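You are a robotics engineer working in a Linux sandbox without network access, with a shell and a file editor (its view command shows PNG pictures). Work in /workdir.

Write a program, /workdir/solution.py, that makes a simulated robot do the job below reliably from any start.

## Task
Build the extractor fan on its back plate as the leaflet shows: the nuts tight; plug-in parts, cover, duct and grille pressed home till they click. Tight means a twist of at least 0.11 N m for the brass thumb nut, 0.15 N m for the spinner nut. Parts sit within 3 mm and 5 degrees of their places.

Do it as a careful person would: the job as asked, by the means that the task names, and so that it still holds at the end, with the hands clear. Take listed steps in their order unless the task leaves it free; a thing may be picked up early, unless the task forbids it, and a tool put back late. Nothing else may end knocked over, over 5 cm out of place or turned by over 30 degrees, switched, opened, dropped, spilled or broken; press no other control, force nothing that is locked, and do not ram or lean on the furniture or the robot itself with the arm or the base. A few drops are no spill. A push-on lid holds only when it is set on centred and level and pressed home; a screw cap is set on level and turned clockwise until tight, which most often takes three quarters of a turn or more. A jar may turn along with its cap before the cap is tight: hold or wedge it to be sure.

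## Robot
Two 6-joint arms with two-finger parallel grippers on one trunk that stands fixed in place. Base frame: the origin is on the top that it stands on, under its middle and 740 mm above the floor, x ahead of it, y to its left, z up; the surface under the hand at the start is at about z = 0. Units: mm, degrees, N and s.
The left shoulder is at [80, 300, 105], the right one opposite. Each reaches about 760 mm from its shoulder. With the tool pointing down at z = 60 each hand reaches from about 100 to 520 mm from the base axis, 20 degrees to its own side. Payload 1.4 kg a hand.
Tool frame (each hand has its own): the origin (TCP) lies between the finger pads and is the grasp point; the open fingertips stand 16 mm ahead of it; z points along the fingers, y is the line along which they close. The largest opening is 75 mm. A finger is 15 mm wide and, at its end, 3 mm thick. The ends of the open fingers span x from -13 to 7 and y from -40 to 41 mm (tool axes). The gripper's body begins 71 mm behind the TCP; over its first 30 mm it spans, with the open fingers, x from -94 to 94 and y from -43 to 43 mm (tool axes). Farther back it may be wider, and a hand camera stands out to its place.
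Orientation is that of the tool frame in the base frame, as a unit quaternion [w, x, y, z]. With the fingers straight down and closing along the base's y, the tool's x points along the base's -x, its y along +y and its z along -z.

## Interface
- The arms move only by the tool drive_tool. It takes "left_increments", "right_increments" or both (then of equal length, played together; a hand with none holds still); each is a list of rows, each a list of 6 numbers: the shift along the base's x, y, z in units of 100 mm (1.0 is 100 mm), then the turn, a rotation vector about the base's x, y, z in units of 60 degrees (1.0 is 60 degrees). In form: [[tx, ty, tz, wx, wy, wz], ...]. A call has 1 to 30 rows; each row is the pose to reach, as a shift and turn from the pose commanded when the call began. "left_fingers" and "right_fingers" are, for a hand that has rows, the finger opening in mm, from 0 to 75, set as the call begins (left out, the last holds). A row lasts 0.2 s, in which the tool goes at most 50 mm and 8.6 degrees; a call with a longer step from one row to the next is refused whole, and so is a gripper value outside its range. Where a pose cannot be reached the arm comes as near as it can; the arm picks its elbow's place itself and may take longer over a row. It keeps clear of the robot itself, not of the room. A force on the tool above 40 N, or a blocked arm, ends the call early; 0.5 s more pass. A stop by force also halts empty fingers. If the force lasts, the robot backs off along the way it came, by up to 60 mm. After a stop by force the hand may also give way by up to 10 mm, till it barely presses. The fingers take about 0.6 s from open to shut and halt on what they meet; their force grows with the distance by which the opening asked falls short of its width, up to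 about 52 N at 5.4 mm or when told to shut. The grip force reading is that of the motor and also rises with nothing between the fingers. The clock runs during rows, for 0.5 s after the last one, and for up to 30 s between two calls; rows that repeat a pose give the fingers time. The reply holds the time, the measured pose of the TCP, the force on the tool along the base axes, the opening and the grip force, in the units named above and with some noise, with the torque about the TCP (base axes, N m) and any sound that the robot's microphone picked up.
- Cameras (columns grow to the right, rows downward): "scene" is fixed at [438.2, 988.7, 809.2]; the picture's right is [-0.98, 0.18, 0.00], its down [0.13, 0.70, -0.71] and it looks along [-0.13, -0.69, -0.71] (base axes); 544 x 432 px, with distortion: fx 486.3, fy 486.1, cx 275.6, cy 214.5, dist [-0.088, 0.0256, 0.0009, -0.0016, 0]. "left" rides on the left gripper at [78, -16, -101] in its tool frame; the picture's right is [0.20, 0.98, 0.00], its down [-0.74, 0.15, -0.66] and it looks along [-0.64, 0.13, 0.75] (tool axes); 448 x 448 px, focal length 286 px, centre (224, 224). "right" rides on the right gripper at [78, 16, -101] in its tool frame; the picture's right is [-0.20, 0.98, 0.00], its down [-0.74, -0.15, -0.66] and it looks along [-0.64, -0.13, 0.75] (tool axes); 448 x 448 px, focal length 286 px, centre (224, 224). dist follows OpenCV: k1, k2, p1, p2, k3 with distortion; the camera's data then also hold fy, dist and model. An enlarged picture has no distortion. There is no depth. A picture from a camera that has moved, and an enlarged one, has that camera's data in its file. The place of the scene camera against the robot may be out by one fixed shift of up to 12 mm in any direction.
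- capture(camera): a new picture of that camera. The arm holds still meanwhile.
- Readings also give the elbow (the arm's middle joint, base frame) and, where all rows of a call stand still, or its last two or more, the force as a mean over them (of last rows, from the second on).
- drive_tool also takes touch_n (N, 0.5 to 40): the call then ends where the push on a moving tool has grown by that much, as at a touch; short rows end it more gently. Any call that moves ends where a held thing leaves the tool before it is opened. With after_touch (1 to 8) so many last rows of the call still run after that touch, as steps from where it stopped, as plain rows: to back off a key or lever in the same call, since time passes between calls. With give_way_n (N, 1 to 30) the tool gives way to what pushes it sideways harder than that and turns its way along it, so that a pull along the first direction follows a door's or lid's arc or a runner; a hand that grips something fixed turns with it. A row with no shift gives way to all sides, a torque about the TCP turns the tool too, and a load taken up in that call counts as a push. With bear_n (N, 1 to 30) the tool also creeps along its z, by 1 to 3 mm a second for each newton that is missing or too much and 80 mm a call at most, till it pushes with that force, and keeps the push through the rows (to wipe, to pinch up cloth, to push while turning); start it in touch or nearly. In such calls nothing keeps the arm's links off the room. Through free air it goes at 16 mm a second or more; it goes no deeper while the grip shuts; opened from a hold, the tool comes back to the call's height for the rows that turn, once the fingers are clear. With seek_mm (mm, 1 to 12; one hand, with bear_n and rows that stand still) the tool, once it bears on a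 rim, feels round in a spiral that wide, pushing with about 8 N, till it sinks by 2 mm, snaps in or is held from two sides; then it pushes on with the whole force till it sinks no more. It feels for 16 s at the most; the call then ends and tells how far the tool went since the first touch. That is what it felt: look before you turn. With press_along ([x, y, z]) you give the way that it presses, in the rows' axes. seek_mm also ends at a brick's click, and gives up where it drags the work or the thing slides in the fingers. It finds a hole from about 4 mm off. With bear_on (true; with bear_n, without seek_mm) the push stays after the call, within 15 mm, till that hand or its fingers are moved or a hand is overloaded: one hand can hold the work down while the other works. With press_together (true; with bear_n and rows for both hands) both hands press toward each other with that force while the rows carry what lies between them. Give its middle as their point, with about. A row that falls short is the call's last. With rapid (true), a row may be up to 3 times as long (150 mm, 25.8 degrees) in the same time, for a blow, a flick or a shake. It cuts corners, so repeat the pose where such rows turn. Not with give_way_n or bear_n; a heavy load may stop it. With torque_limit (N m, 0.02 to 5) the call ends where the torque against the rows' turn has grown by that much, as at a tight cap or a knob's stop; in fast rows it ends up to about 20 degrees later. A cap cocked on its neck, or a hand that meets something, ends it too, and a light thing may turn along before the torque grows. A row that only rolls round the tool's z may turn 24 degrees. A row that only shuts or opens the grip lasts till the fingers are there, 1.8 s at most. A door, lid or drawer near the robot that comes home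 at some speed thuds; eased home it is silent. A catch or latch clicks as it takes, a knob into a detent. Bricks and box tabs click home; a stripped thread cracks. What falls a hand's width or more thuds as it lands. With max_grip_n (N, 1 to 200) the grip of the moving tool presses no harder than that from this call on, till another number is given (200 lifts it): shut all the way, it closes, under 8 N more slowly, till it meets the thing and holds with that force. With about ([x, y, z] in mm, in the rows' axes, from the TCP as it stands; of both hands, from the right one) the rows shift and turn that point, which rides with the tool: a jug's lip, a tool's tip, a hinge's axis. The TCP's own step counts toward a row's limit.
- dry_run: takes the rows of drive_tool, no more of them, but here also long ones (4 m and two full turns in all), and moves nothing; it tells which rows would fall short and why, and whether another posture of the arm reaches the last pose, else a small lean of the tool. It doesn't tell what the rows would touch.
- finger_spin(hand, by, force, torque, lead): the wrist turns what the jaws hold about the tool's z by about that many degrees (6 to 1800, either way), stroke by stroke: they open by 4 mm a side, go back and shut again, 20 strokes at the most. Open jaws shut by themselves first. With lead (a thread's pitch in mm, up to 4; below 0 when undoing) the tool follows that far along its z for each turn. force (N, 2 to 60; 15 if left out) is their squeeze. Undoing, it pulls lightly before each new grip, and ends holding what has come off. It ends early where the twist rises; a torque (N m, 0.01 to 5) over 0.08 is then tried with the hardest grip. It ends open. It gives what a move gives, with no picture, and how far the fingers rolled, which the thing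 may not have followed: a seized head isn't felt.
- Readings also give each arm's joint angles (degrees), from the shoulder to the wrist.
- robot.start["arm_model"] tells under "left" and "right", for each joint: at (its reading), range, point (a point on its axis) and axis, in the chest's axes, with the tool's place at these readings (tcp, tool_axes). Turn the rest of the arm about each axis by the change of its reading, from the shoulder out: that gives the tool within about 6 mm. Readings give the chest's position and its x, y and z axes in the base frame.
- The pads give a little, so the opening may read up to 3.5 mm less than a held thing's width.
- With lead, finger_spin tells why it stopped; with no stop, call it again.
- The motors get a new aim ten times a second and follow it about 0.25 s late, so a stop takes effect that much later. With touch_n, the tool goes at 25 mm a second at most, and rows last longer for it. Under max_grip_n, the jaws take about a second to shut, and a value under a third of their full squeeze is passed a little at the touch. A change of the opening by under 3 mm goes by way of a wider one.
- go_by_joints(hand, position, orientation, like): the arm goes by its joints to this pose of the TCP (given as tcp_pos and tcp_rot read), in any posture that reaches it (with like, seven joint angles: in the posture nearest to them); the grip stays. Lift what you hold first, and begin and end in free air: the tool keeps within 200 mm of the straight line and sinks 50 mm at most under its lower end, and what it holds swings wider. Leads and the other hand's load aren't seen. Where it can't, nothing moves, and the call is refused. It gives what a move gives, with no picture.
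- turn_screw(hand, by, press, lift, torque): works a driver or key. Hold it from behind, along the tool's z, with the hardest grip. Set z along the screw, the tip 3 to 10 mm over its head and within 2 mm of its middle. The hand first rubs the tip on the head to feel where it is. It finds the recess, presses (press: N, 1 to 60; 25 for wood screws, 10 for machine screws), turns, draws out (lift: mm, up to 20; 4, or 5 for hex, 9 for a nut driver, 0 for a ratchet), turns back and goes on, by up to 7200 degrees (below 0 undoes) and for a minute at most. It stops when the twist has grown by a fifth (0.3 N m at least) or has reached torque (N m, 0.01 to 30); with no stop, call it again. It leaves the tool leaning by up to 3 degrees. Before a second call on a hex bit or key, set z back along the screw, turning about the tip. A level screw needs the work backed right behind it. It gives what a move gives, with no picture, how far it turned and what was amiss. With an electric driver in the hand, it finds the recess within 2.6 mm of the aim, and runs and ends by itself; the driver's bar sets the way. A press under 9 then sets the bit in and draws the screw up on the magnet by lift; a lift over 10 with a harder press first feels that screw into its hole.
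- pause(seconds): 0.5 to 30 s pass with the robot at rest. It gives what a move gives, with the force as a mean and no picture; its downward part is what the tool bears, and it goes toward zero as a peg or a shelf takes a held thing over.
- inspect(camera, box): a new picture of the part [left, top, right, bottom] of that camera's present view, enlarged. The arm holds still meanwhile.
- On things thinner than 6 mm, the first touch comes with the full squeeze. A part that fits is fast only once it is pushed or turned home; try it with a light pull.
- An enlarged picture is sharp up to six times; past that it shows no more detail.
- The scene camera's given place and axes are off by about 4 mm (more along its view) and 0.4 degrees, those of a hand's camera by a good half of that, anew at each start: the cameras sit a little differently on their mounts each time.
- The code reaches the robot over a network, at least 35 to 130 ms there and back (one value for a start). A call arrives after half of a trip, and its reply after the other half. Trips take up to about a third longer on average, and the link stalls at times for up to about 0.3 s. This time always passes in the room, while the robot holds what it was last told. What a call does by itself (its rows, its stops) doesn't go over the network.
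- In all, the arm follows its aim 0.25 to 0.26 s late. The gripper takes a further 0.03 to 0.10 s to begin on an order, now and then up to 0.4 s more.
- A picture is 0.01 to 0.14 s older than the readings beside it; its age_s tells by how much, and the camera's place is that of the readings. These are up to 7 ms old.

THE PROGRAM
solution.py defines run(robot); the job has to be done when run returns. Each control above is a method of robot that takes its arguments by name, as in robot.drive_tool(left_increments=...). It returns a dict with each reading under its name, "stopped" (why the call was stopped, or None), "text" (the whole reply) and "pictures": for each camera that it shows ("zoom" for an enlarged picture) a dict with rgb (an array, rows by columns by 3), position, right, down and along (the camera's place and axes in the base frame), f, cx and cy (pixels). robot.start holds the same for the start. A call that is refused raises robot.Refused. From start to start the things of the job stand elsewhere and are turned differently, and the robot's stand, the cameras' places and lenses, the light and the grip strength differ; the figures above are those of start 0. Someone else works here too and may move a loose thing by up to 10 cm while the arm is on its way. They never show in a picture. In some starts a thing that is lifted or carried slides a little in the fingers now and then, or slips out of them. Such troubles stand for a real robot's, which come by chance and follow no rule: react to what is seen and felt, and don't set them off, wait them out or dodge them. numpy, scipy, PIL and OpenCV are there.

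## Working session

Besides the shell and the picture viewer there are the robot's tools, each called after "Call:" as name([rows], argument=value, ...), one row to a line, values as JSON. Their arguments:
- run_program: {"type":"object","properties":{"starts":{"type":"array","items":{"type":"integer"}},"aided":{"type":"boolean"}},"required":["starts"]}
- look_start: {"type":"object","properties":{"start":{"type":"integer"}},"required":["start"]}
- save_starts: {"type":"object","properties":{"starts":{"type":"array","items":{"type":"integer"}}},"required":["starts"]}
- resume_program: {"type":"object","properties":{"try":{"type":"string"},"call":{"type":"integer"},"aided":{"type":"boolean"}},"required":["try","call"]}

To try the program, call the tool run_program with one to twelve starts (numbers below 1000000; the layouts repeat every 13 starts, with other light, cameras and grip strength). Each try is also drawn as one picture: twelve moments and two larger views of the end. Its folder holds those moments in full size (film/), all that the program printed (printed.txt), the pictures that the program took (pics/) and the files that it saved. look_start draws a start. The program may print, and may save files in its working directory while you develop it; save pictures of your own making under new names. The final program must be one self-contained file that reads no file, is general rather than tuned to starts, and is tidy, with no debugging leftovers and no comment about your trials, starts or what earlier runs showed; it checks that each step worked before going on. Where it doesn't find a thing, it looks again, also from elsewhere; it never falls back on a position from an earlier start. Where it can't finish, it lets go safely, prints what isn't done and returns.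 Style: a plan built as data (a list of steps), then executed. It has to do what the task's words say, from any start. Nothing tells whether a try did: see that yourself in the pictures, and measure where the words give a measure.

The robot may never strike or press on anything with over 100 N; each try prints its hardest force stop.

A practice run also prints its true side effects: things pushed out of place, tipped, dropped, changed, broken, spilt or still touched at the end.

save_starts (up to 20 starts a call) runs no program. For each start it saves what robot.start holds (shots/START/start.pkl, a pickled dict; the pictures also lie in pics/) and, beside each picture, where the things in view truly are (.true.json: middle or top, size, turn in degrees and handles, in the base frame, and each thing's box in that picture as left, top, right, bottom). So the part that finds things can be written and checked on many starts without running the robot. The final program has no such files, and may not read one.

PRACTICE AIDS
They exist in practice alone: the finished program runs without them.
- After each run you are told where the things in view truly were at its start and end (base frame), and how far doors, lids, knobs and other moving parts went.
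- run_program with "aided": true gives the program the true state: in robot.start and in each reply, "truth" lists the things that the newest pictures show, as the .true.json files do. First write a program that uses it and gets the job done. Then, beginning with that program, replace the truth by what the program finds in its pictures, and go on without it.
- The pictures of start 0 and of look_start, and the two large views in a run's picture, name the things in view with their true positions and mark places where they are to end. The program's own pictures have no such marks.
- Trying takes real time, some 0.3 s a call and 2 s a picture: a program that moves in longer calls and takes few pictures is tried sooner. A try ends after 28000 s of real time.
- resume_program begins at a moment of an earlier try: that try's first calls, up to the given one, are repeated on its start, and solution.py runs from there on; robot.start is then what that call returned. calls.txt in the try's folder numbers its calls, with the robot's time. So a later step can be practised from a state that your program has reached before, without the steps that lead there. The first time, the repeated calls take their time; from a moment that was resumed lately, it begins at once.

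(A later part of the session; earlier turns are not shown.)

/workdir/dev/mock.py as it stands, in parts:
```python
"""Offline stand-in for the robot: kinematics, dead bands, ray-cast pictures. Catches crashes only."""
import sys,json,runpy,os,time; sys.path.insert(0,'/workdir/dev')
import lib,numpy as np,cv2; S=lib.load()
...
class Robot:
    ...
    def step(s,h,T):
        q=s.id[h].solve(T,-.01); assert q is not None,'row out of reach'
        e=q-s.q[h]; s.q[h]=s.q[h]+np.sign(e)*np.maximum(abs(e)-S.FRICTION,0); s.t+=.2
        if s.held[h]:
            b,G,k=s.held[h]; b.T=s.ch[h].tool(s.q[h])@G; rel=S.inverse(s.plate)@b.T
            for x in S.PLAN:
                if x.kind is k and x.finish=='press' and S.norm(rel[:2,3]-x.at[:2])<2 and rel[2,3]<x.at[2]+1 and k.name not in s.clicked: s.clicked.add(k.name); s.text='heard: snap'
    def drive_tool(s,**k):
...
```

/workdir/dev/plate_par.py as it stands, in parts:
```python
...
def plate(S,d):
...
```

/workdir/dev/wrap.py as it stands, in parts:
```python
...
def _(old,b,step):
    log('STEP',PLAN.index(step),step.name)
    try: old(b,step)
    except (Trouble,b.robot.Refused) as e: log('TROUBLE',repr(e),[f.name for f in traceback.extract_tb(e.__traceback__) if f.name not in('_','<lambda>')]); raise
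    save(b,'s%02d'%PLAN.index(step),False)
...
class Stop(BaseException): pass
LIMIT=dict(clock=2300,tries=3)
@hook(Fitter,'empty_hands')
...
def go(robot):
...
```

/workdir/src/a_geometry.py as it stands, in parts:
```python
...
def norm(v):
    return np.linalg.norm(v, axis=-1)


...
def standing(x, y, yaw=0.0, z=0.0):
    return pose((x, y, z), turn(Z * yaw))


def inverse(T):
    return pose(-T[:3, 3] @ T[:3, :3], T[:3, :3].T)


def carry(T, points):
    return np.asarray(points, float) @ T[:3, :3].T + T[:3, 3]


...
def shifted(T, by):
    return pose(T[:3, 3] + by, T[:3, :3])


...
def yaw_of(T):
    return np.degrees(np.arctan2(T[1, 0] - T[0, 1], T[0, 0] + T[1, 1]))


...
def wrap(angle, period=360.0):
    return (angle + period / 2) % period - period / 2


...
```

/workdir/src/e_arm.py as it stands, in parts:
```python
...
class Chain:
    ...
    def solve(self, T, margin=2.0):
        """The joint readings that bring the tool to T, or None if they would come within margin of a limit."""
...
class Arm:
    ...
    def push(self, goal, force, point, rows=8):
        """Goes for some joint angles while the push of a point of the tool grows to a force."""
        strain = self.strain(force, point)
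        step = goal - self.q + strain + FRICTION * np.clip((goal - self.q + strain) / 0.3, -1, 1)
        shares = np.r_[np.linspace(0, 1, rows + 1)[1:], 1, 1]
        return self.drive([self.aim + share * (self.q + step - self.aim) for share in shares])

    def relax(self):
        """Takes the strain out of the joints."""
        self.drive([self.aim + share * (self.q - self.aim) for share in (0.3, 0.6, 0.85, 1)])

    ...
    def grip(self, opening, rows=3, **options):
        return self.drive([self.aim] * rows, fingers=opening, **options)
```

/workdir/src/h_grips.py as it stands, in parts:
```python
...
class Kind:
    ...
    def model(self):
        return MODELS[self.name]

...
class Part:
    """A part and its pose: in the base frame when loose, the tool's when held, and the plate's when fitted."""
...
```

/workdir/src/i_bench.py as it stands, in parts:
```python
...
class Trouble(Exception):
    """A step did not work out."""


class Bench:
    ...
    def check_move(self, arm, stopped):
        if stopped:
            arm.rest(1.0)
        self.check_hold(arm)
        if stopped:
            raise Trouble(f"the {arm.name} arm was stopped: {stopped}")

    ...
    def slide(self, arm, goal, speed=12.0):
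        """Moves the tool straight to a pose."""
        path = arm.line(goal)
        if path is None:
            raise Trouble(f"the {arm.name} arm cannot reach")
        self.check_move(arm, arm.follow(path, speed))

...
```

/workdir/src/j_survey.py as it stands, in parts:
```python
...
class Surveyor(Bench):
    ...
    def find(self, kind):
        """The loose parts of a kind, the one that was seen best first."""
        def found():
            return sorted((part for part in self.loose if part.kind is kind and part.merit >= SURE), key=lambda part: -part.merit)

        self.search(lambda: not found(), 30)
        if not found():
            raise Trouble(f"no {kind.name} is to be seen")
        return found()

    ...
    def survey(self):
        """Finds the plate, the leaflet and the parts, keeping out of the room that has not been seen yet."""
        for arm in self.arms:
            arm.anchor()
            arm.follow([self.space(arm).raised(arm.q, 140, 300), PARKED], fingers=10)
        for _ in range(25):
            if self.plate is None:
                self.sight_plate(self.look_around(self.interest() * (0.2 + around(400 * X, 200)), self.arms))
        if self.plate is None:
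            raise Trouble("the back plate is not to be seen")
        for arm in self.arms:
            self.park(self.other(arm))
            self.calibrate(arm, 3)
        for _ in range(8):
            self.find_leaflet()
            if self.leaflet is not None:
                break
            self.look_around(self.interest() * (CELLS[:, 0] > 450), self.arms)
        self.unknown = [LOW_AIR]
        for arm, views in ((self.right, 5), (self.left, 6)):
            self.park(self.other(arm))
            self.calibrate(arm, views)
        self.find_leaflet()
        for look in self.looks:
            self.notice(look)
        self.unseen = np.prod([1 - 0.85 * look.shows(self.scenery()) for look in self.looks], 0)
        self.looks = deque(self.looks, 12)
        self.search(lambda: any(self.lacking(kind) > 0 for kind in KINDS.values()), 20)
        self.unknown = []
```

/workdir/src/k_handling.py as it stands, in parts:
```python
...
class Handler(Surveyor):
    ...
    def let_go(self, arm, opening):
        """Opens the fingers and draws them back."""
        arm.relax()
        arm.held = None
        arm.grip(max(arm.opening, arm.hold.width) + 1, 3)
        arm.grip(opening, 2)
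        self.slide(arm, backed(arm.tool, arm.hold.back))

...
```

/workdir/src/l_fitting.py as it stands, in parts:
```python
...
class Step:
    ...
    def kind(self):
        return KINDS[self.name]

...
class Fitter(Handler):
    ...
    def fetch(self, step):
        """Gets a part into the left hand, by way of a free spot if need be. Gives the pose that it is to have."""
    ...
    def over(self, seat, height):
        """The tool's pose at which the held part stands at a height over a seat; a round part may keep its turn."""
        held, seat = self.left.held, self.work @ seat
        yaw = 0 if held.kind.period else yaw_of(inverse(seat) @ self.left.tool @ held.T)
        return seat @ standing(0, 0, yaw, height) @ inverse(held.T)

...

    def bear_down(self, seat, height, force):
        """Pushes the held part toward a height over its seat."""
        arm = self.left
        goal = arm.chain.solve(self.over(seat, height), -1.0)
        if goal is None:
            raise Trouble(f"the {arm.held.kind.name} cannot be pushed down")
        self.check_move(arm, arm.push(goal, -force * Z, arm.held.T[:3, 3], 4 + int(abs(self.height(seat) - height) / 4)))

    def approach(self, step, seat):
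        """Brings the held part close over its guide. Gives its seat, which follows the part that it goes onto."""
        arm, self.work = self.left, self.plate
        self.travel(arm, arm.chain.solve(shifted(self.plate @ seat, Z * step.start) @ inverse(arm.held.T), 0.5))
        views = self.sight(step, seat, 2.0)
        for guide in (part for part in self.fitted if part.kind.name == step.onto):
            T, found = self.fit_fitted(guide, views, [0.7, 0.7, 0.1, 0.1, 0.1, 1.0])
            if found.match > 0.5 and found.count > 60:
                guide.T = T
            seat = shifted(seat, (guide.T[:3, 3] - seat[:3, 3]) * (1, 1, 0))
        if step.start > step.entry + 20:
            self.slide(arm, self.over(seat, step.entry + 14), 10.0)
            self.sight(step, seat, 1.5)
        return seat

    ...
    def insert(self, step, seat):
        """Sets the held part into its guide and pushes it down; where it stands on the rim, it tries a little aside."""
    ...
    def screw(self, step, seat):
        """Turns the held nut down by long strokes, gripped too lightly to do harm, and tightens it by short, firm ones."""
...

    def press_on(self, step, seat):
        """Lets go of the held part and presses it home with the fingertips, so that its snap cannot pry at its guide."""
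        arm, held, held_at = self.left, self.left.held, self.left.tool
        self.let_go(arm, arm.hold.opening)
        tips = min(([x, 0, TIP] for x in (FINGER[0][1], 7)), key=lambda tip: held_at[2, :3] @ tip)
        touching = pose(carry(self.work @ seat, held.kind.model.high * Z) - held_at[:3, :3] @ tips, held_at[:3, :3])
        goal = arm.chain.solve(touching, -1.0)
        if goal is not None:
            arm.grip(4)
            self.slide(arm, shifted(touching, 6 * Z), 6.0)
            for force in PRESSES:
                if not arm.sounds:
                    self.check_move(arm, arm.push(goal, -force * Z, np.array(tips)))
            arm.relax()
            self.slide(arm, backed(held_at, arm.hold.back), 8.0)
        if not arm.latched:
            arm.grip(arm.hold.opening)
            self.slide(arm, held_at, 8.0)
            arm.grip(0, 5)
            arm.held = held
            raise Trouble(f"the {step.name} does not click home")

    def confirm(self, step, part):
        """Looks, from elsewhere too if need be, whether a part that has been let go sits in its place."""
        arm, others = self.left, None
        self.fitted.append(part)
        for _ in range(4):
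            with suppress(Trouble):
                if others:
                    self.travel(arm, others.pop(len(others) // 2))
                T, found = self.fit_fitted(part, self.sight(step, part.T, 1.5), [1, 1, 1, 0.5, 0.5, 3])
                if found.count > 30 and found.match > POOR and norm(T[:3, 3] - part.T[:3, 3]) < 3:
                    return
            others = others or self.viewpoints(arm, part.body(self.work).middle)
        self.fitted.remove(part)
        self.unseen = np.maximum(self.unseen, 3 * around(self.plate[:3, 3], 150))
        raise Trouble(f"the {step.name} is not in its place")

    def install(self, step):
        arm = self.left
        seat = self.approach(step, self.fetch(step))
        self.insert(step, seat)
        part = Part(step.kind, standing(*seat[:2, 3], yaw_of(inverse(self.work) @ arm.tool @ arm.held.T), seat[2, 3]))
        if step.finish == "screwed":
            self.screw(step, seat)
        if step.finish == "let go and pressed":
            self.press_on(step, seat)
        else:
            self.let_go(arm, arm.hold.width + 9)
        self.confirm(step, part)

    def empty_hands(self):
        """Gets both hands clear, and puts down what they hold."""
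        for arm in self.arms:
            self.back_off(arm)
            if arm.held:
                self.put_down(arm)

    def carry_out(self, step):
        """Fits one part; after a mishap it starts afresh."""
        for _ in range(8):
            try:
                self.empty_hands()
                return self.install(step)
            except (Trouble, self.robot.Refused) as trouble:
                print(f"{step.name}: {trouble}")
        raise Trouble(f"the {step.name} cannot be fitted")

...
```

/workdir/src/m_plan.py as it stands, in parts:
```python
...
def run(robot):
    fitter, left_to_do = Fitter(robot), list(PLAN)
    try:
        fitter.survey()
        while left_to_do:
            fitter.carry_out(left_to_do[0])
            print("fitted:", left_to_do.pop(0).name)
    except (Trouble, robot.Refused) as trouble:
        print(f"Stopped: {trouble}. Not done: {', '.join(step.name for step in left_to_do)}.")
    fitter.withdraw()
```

```bash
cd /workdir; for f in runs/039_start*/log.txt; do echo == $f; sed -n '/STEP 13/,$p' $f | grep -E "   T |reply|TROUBLE|CRASH|fitted" | cut -c1-220; done
```

```text
== runs/039_start11/log.txt
  249       reply left w 4.0 [372.9 280.6  96.5] F [1.1, -0.3, 9.7] | None | ['heard: snap']
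  250    T sunk rel [-2.1  2.2 -2.4] lean [ 0.8 -0.3] F [1.3, -0.6, 9.4] w 4.0 grille [([189.0, 542.0, 12.0], 53.0, 0)] duct [([380.0, 220.0, 64.0], 76.0, 0)]
  257    fitted? duct m 0.78 211 off [-0.1 -0.5 -0.4  0.3 -0.2 -2. ] sd [0.4 0.4 0.2 0.3 0.1 1.3]
  257 PRINT fitted: duct
  300       reply left w 32.2 [377.9 220.3 130.5] F [-0.6, -0.6, 8.4] | None | ['heard: snap, pop']
  301    T sunk rel [-0.2  0.2 -0.5] lean [0.1 0.2] F [0.6, -1.0, 8.5] w 32.2 grille [([380.0, 220.0, 116.0], -10.0, 0)] duct [([380.0, 220.0, 64.0], 76.0, 0)]
  304    T at 2 rel [ 0.  -0.9 -0.1] lean [0.1 0.2] F [0.2, 0.8, -1.2] w 32.2 grille [([379.0, 220.0, 116.0], -10.0, 0)] duct [([379.0, 220.0, 64.0], 76.0, 0)]
  315    T again rel [-1.3 -2.4 -3.2] lean [0.6 0.7] F [3.2, -0.6, 28.0] w 32.2 grille [([379.0, 220.0, 116.0], -10.0, 0)] duct [([379.0, 220.0, 64.0], 76.0, 0)]
  320    T at 18 rel [-1.5 -1.7 14.1] lean [0.4 0.6] F [-0.7, 0.6, -1.9] w 32.2 grille [([378.0, 221.0, 130.0], -10.0, 1)] duct [([377.0, 221.0, 78.0], 76.0, 1)]
  339    T again rel [-1.1 -1.5 -5. ] lean [0.5 0.8] F [-0.1, -0.9, 25.3] w 32.2 grille [([380.0, 220.0, 116.0], -10.0, 0)] duct [([380.0, 220.0, 64.0], 76.0, 0)]
  346    T pull 2 rel [0.2 0.4 0.3] lean [-0.3 -0.1] F [-0.3, -0.6, -3.8] w 32.2 grille [([380.0, 220.0, 116.0], -10.0, 0)] duct [([380.0, 220.0, 64.0], 76.0, 0)]
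  350    T pull 4 rel [0.1 0.4 5. ] lean [-0.7 -0.7] F [0.1, -0.9, -3.7] w 32.2 grille [([380.0, 221.0, 121.0], -10.0, 1)] duct [([380.0, 220.0, 69.0], 76.0, 1)]
  354    T pull 7 rel [ 0.3  0.6 16.8] lean [-1.8 -2. ] F [0.0, -0.5, -4.5] w 32.2 grille [([380.0, 221.0, 133.0], -10.0, 3)] duct [([382.0, 220.0, 81.0], 76.0, 3)]
  364    fitted? grille m 0.80 1336 off [ 0.  -0.1  0.9  0.2  0.1  0. ] sd [0.1 0.1 0.1 0.1 0.1 0.8]
  364 PRINT fitted: grille
== runs/039_start4/log.txt
  246       reply left w 3.4 [374.4 281.4  97.9] F [0.3, -0.1, 7.3] | None | ['heard: snap']
  247    T sunk rel [-2.6  0.6 -2.6] lean [0.7 0.1] F [-0.4, 0.1, 6.2] w 3.4 grille [([219.0, 571.0, 12.0], 62.0, 0)] duct [([380.0, 220.0, 64.0], -63.0, 0)]
  253    T pull 4 rel [ 0.4 -0.4  0.1] lean [0.  0.2] F [1.3, 0.7, -8.6] w 3.5 grille [([219.0, 571.0, 12.0], 62.0, 0)] duct [([380.0, 220.0, 64.0], -63.0, 0)]
  256       reply left w 3.5 [381.3 273.6 112.7] F [1.1, 0.1, -3.7] | None | ['heard: pop']
  257    T pull 7 rel [13.2  3.4 15.7] lean [-3.3 -1.1] F [1.1, -0.3, -3.1] w 3.5 grille [([219.0, 571.0, 12.0], 62.0, 0)] duct [([389.0, 214.0, 79.0], -62.0, 3)]
  262    T at 2 rel [6.5 1.7 6.6] lean [-1.4 -0.4] F [1.7, 0.4, 1.2] w 3.5 grille [([219.0, 571.0, 12.0], 62.0, 0)] duct [([385.0, 217.0, 72.0], -62.0, 2)]
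  269    T again rel [3.8 1.9 3.5] lean [-0.7 -0.5] F [3.0, -1.5, 18.3] w 3.8 grille [([219.0, 571.0, 12.0], 62.0, 0)] duct [([385.0, 217.0, 72.0], -62.0, 2)]
  274    T at 18 rel [-1.3 -1.4 15.9] lean [0.1 0.3] F [-3.1, -0.4, -3.9] w 3.7 grille [([219.0, 571.0, 12.0], 62.0, 0)] duct [([379.0, 220.0, 81.0], -62.0, 0)]
  274 TROUBLE Trouble('the duct cannot be made out in the fingers') ['install', 'insert', 'sight']
  342       reply left w 3.6 [347.1 167.1  96.1] F [5.6, -1.4, 9.6] | None | ['heard: snap']
  344    T sunk rel [ 1.8 -2.9 -1.5] lean [0.1 0.7] F [5.3, -1.1, 8.7] w 3.6 grille [([219.0, 571.0, 12.0], 62.0, 0)] duct [([380.0, 220.0, 64.0], -76.0, 0)]
  349       reply left w 3.6 [349.5 169.  102.6] F [-1.3, 0.8, -3.9] | None | ['heard: pop']
  349    T pull 4 rel [1.3 2.1 6.1] lean [-0.2 -0.7] F [-1.3, 0.8, -3.9] w 3.6 grille [([219.0, 571.0, 12.0], 62.0, 0)] duct [([382.0, 221.0, 70.0], -75.0, 1)]
  354    T at 2 rel [-0.2 -0.4  0.6] lean [0.2 0.2] F [0.7, -0.2, -0.9] w 3.6 grille [([219.0, 571.0, 12.0], 62.0, 0)] duct [([380.0, 220.0, 65.0], -76.0, 0)]
  355       reply left w 3.6 [347.  167.6  96. ] F [1.9, -1.3, 8.9] | None | ['heard: snap']
  357    T again rel [ 1.4 -2.5 -1.5] lean [0.  0.5] F [2.1, -0.2, 9.5] w 3.6 grille [([219.0, 571.0, 12.0], 62.0, 0)] duct [([380.0, 220.0, 64.0], -76.0, 0)]
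  364    T pull 2 rel [ 1.1 -0.2  0.7] lean [ 0.1 -0.1] F [0.8, 0.3, -7.2] w 3.6 grille [([219.0, 571.0, 12.0], 62.0, 0)] duct [([380.0, 220.0, 64.0], -76.0, 0)]
  366       reply left w 3.3 [353.1 170.3 104.4] F [-0.5, -0.3, -3.5] | None | ['heard: pop']
  368    T pull 4 rel [2.2 8.4 9.4] lean [-0.4 -2.2] F [-0.9, -0.1, -4.0] w 3.6 grille [([219.0, 571.0, 12.0], 62.0, 0)] duct [([386.0, 222.0, 73.0], -76.0, 2)]
  378    fitted? duct m 0.55 292 off [ 0.1 -0.2  0.9  0.1  0.2  0.9] sd [0.4 0.4 0.2 0.1 0.3 1.4]
  378 PRINT fitted: duct
  425    T sunk rel [-0.4  0.1  3. ] lean [0.2 0.3] F [5.6, -1.5, 1.9] w 32.4 grille [([380.0, 220.0, 119.0], -11.0, 0)] duct [([380.0, 220.0, 65.0], -72.0, 0)]
  438       reply left w 3.7 [383.6 218.9 143.2] F [1.3, -1.3, 11.6] | None | ['heard: snap, snap']
  438    T fingers [ 0.  0. -4.] [383.6 218.9 143.2] [1.3, -1.3, 11.6] [([380.0, 220.0, 116.0], -11.0, 0)]
  441    T pressed ['snap', 'snap']
  448    T regrip rel [-0.2 -0.8  2.3] lean [0.1 0.7] F [0.8, -0.1, -0.6] w 32.1 grille [([380.0, 220.0, 116.0], -11.0, 0)] duct [([380.0, 220.0, 64.0], -72.0, 0)]
  454    T pull 2 rel [ 0.3 -0.9  3. ] lean [0.1 0.6] F [1.2, 0.0, -6.0] w 32.1 grille [([380.0, 220.0, 116.0], -11.0, 0)] duct [([380.0, 220.0, 64.0], -72.0, 0)]
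  456       reply left w 32.1 [378.5 219.5 139.5] F [0.0, 0.3, -3.4] | None | ['heard: pop']
  458    T pull 4 rel [ 0.2 -0.3  9.8] lean [-0.1 -0.4] F [-0.3, -0.3, -3.0] w 32.1 grille [([380.0, 220.0, 123.0], -11.0, 1)] duct [([380.0, 220.0, 64.0], -72.0, 0)]
  465    fitted? grille m 0.82 1355 off [ 0.4  0.5  0.9  0.2  0.1 -0.1] sd [0.1 0.1 0.1 0.1 0.1 0.7]
  465 PRINT fitted: grille
== runs/039_start8/log.txt
  275       reply left w 3.9 [370.7 281.8  95.1] F [-2.0, 0.6, 9.0] | None | ['heard: snap']
  276    T sunk rel [-2.1 -0.1 -2.8] lean [0.7 0.1] F [-1.1, 0.0, 10.6] w 4.0 grille [([178.0, 479.0, 12.0], -81.0, 0)] duct [([380.0, 220.0, 64.0], -31.0, 0)]
  283    fitted? duct m 0.81 208 off [-0.1 -0.1 -0.3  0.4 -0.1 -0.4] sd [0.5 0.3 0.2 0.2 0.2 1.2]
  283 PRINT fitted: duct
  328    T sunk rel [0.1 0.  3.7] lean [0. 0.] F [2.4, 1.7, 0.2] w 32.5 grille [([380.0, 220.0, 120.0], -62.0, 0)] duct [([380.0, 220.0, 64.0], -31.0, 0)]
  340       reply left w 4.0 [384.4 227.9 143.5] F [3.2, 0.3, 12.3] | None | ['heard: snap']
  340    T fingers [ 0.  0. -4.] [384.4 227.9 143.5] [3.2, 0.3, 12.3] [([380.0, 220.0, 116.0], -62.0, 0)]
  344    T pressed ['snap']
  351    T regrip rel [-0.4  0.9  4.2] lean [ 0.4 -0.2] F [3.8, 0.4, 3.1] w 32.7 grille [([380.0, 220.0, 116.0], -62.0, 0)] duct [([380.0, 220.0, 64.0], -31.0, 0)]
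  356    T pull 2 rel [-0.5  1.6  5.1] lean [ 0.5 -0.1] F [-0.5, 0.4, -7.6] w 32.7 grille [([380.0, 220.0, 116.0], -62.0, 0)] duct [([380.0, 220.0, 64.0], -31.0, 0)]
  364    fitted? grille m 0.85 1211 off [-1.3 -0.3 -0.5  0.2 -0.6 -1.3] sd [0.1 0.  0.1 0.1 0.1 0.7]
  364 PRINT fitted: grille
```

```bash
cd /workdir; cat > /tmp/ed.py <<'E'
import sys; sys.path.insert(0,'/workdir/dev')
from sub import *
sub('i_','''    """A step did not work out."""
''','''    """A step did not work out, and may be tried afresh."""


class Stuck(Exception):
    """The job cannot go on."""
''')
sub('j_','raise Trouble(f"no {kind.name} is to be seen")','raise Stuck(f"no {kind.name} is to be seen")')
sub('j_','raise Trouble("the back plate is not','raise Stuck("the back plate is not')
sub('l_','raise Trouble(f"the {step.name} cannot be fitted")','raise Stuck(f"the {step.name} cannot be fitted")')
sub('m_','except (Trouble, robot.Refused)','except (Stuck, Trouble, robot.Refused)')
cut('l_','    def press_on(','    def confirm(','''    def press_on(self, step, seat):
        """Presses a part home with the fingertips; were it gripped, its snap would pry its guide off the plate."""
        arm, above = self.left, self.left.tool
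        tips = np.array(min(([x, 0, TIP] for x in (FINGER[0][1], 7)), key=lambda tip: above[2, :3] @ tip))
        touching = shifted(above, carry(self.work @ seat, step.kind.model.high * Z) - carry(above, tips))
        arm.grip(4)
        self.slide(arm, shifted(touching, 6 * Z), 6.0)
        for force in PRESSES:
            if not arm.latched:
                self.bear(touching, force, tips)
        arm.relax()
        self.slide(arm, above, 8.0)
        if "pop" in arm.sounds and not arm.latched:
            raise Stuck(f"a catch under the {step.name} has let go")

    def take_back(self, held, held_at):
        """Grips a part again that has just been let go."""
        arm = self.left
        arm.grip(arm.hold.width + 9)
        self.slide(arm, held_at, 8.0)
        arm.grip(0, 5)
        arm.held = held

''')
cut('l_','    def bear_down(','    def approach(','''    def bear(self, goal, force, point):
        """Takes the tool toward a pose while a point of it pushes down with a force."""
        arm = self.left
        q = arm.chain.solve(goal, -1.0)
        if q is None:
            raise Trouble("the left arm cannot reach")
        self.check_move(arm, arm.push(q, -force * Z, point, 4 + int(norm(gap(arm.tool, goal)[:3]) / 4)))

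    def bear_down(self, seat, height, force):
        """Pushes the held part toward a height over its seat."""
        self.bear(self.over(seat, height), force, self.left.held.T[:3, 3])

''')
cut('l_','    def install(','    def empty_hands','''    def install(self, step):
        arm = self.left
        seat = self.approach(step, self.fetch(step))
        self.insert(step, seat)
        held, held_at = arm.held, arm.tool
        if step.finish == "screwed":
            self.screw(step, seat)
        self.let_go(arm, arm.hold.width + 9)
        if step.finish == "let go and pressed":
            self.press_on(step, seat)
        if step.finish.endswith("pressed") and not arm.latched:
            self.take_back(held, held_at)
            raise Trouble(f"the {step.name} does not stay latched")
        yaw = yaw_of(inverse(self.work) @ held_at @ held.T)
        self.confirm(step, Part(step.kind, seat @ standing(0, 0, yaw - yaw_of(seat))))

''')
E
python /tmp/ed.py; sed -i "s/except (Trouble,b.robot.Refused) as e: log/except (Stuck,Trouble,b.robot.Refused) as e: log/; s/LIMIT=dict(clock=2300,tries=3)/LIMIT=dict(clock=3300,tries=5)/" dev/wrap.py; cat > solution.py <<'E'
import sys; sys.path.insert(0,'/workdir/dev')
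import wrap
def run(robot):
    wrap.go(robot)
E
cat > /tmp/sub.py <<'E'
import sys,os; sys.path.insert(0,'/workdir/dev')
import wrap
def run(robot):
    P=list(wrap.PLAN); wrap.S.PLAN=[P[i] for i in (8,13,14)]
    wrap.go(robot)
E
cp solution.py /tmp/full.py; cp /tmp/sub.py solution.py; timeout 500 python dev/mock.py 4 | tail -5; grep -E "STEP|TROUBLE|SKIP|CRASH|END" /tmp/mock4/log.txt | cut -c1-200; cp /tmp/full.py solution.py
```

```text
  158 STEP 8 timer
  176 TROUBLE Trouble('the fingers have no good hold on the timer') ['install', 'fetch', 'pick']
  176 STEP 8 timer
  196 TROUBLE Trouble('the fingers have no good hold on the timer') ['install', 'fetch', 'pick']
  196 STEP 8 timer
  214 TROUBLE Trouble('the fingers have no good hold on the timer') ['install', 'fetch', 'pick']
  214 STEP 8 timer
  234 TROUBLE Trouble('the fingers have no good hold on the timer') ['install', 'fetch', 'pick']
  234 STEP 8 timer
  253 TROUBLE Trouble('the fingers have no good hold on the timer') ['install', 'fetch', 'pick']
  253 SKIPPED timer
  253 STEP 13 duct
  379 TROUBLE Trouble('the duct does not go in') ['install', 'insert']
  396 STEP 13 duct
  518 TROUBLE Trouble('the duct does not go in') ['install', 'insert']
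  536 STEP 13 duct
  660 TROUBLE Trouble('the duct does not go in') ['install', 'insert']
  677 STEP 13 duct
  799 TROUBLE Trouble('the duct does not go in') ['install', 'insert']
  816 STEP 13 duct
  940 TROUBLE Trouble('the duct does not go in') ['install', 'insert']
  957 SKIPPED duct
  957 STEP 14 grille
 1007 TROUBLE Trouble('the grille does not stay latched') ['install']
 1023 STEP 14 grille
```

```bash
cd /workdir; sed -i "s/x.finish=='press'/x.finish.endswith('pressed')/" dev/mock.py; cat solution.py
```

```text
import sys; sys.path.insert(0,'/workdir/dev')
import wrap
def run(robot):
    wrap.go(robot)
```

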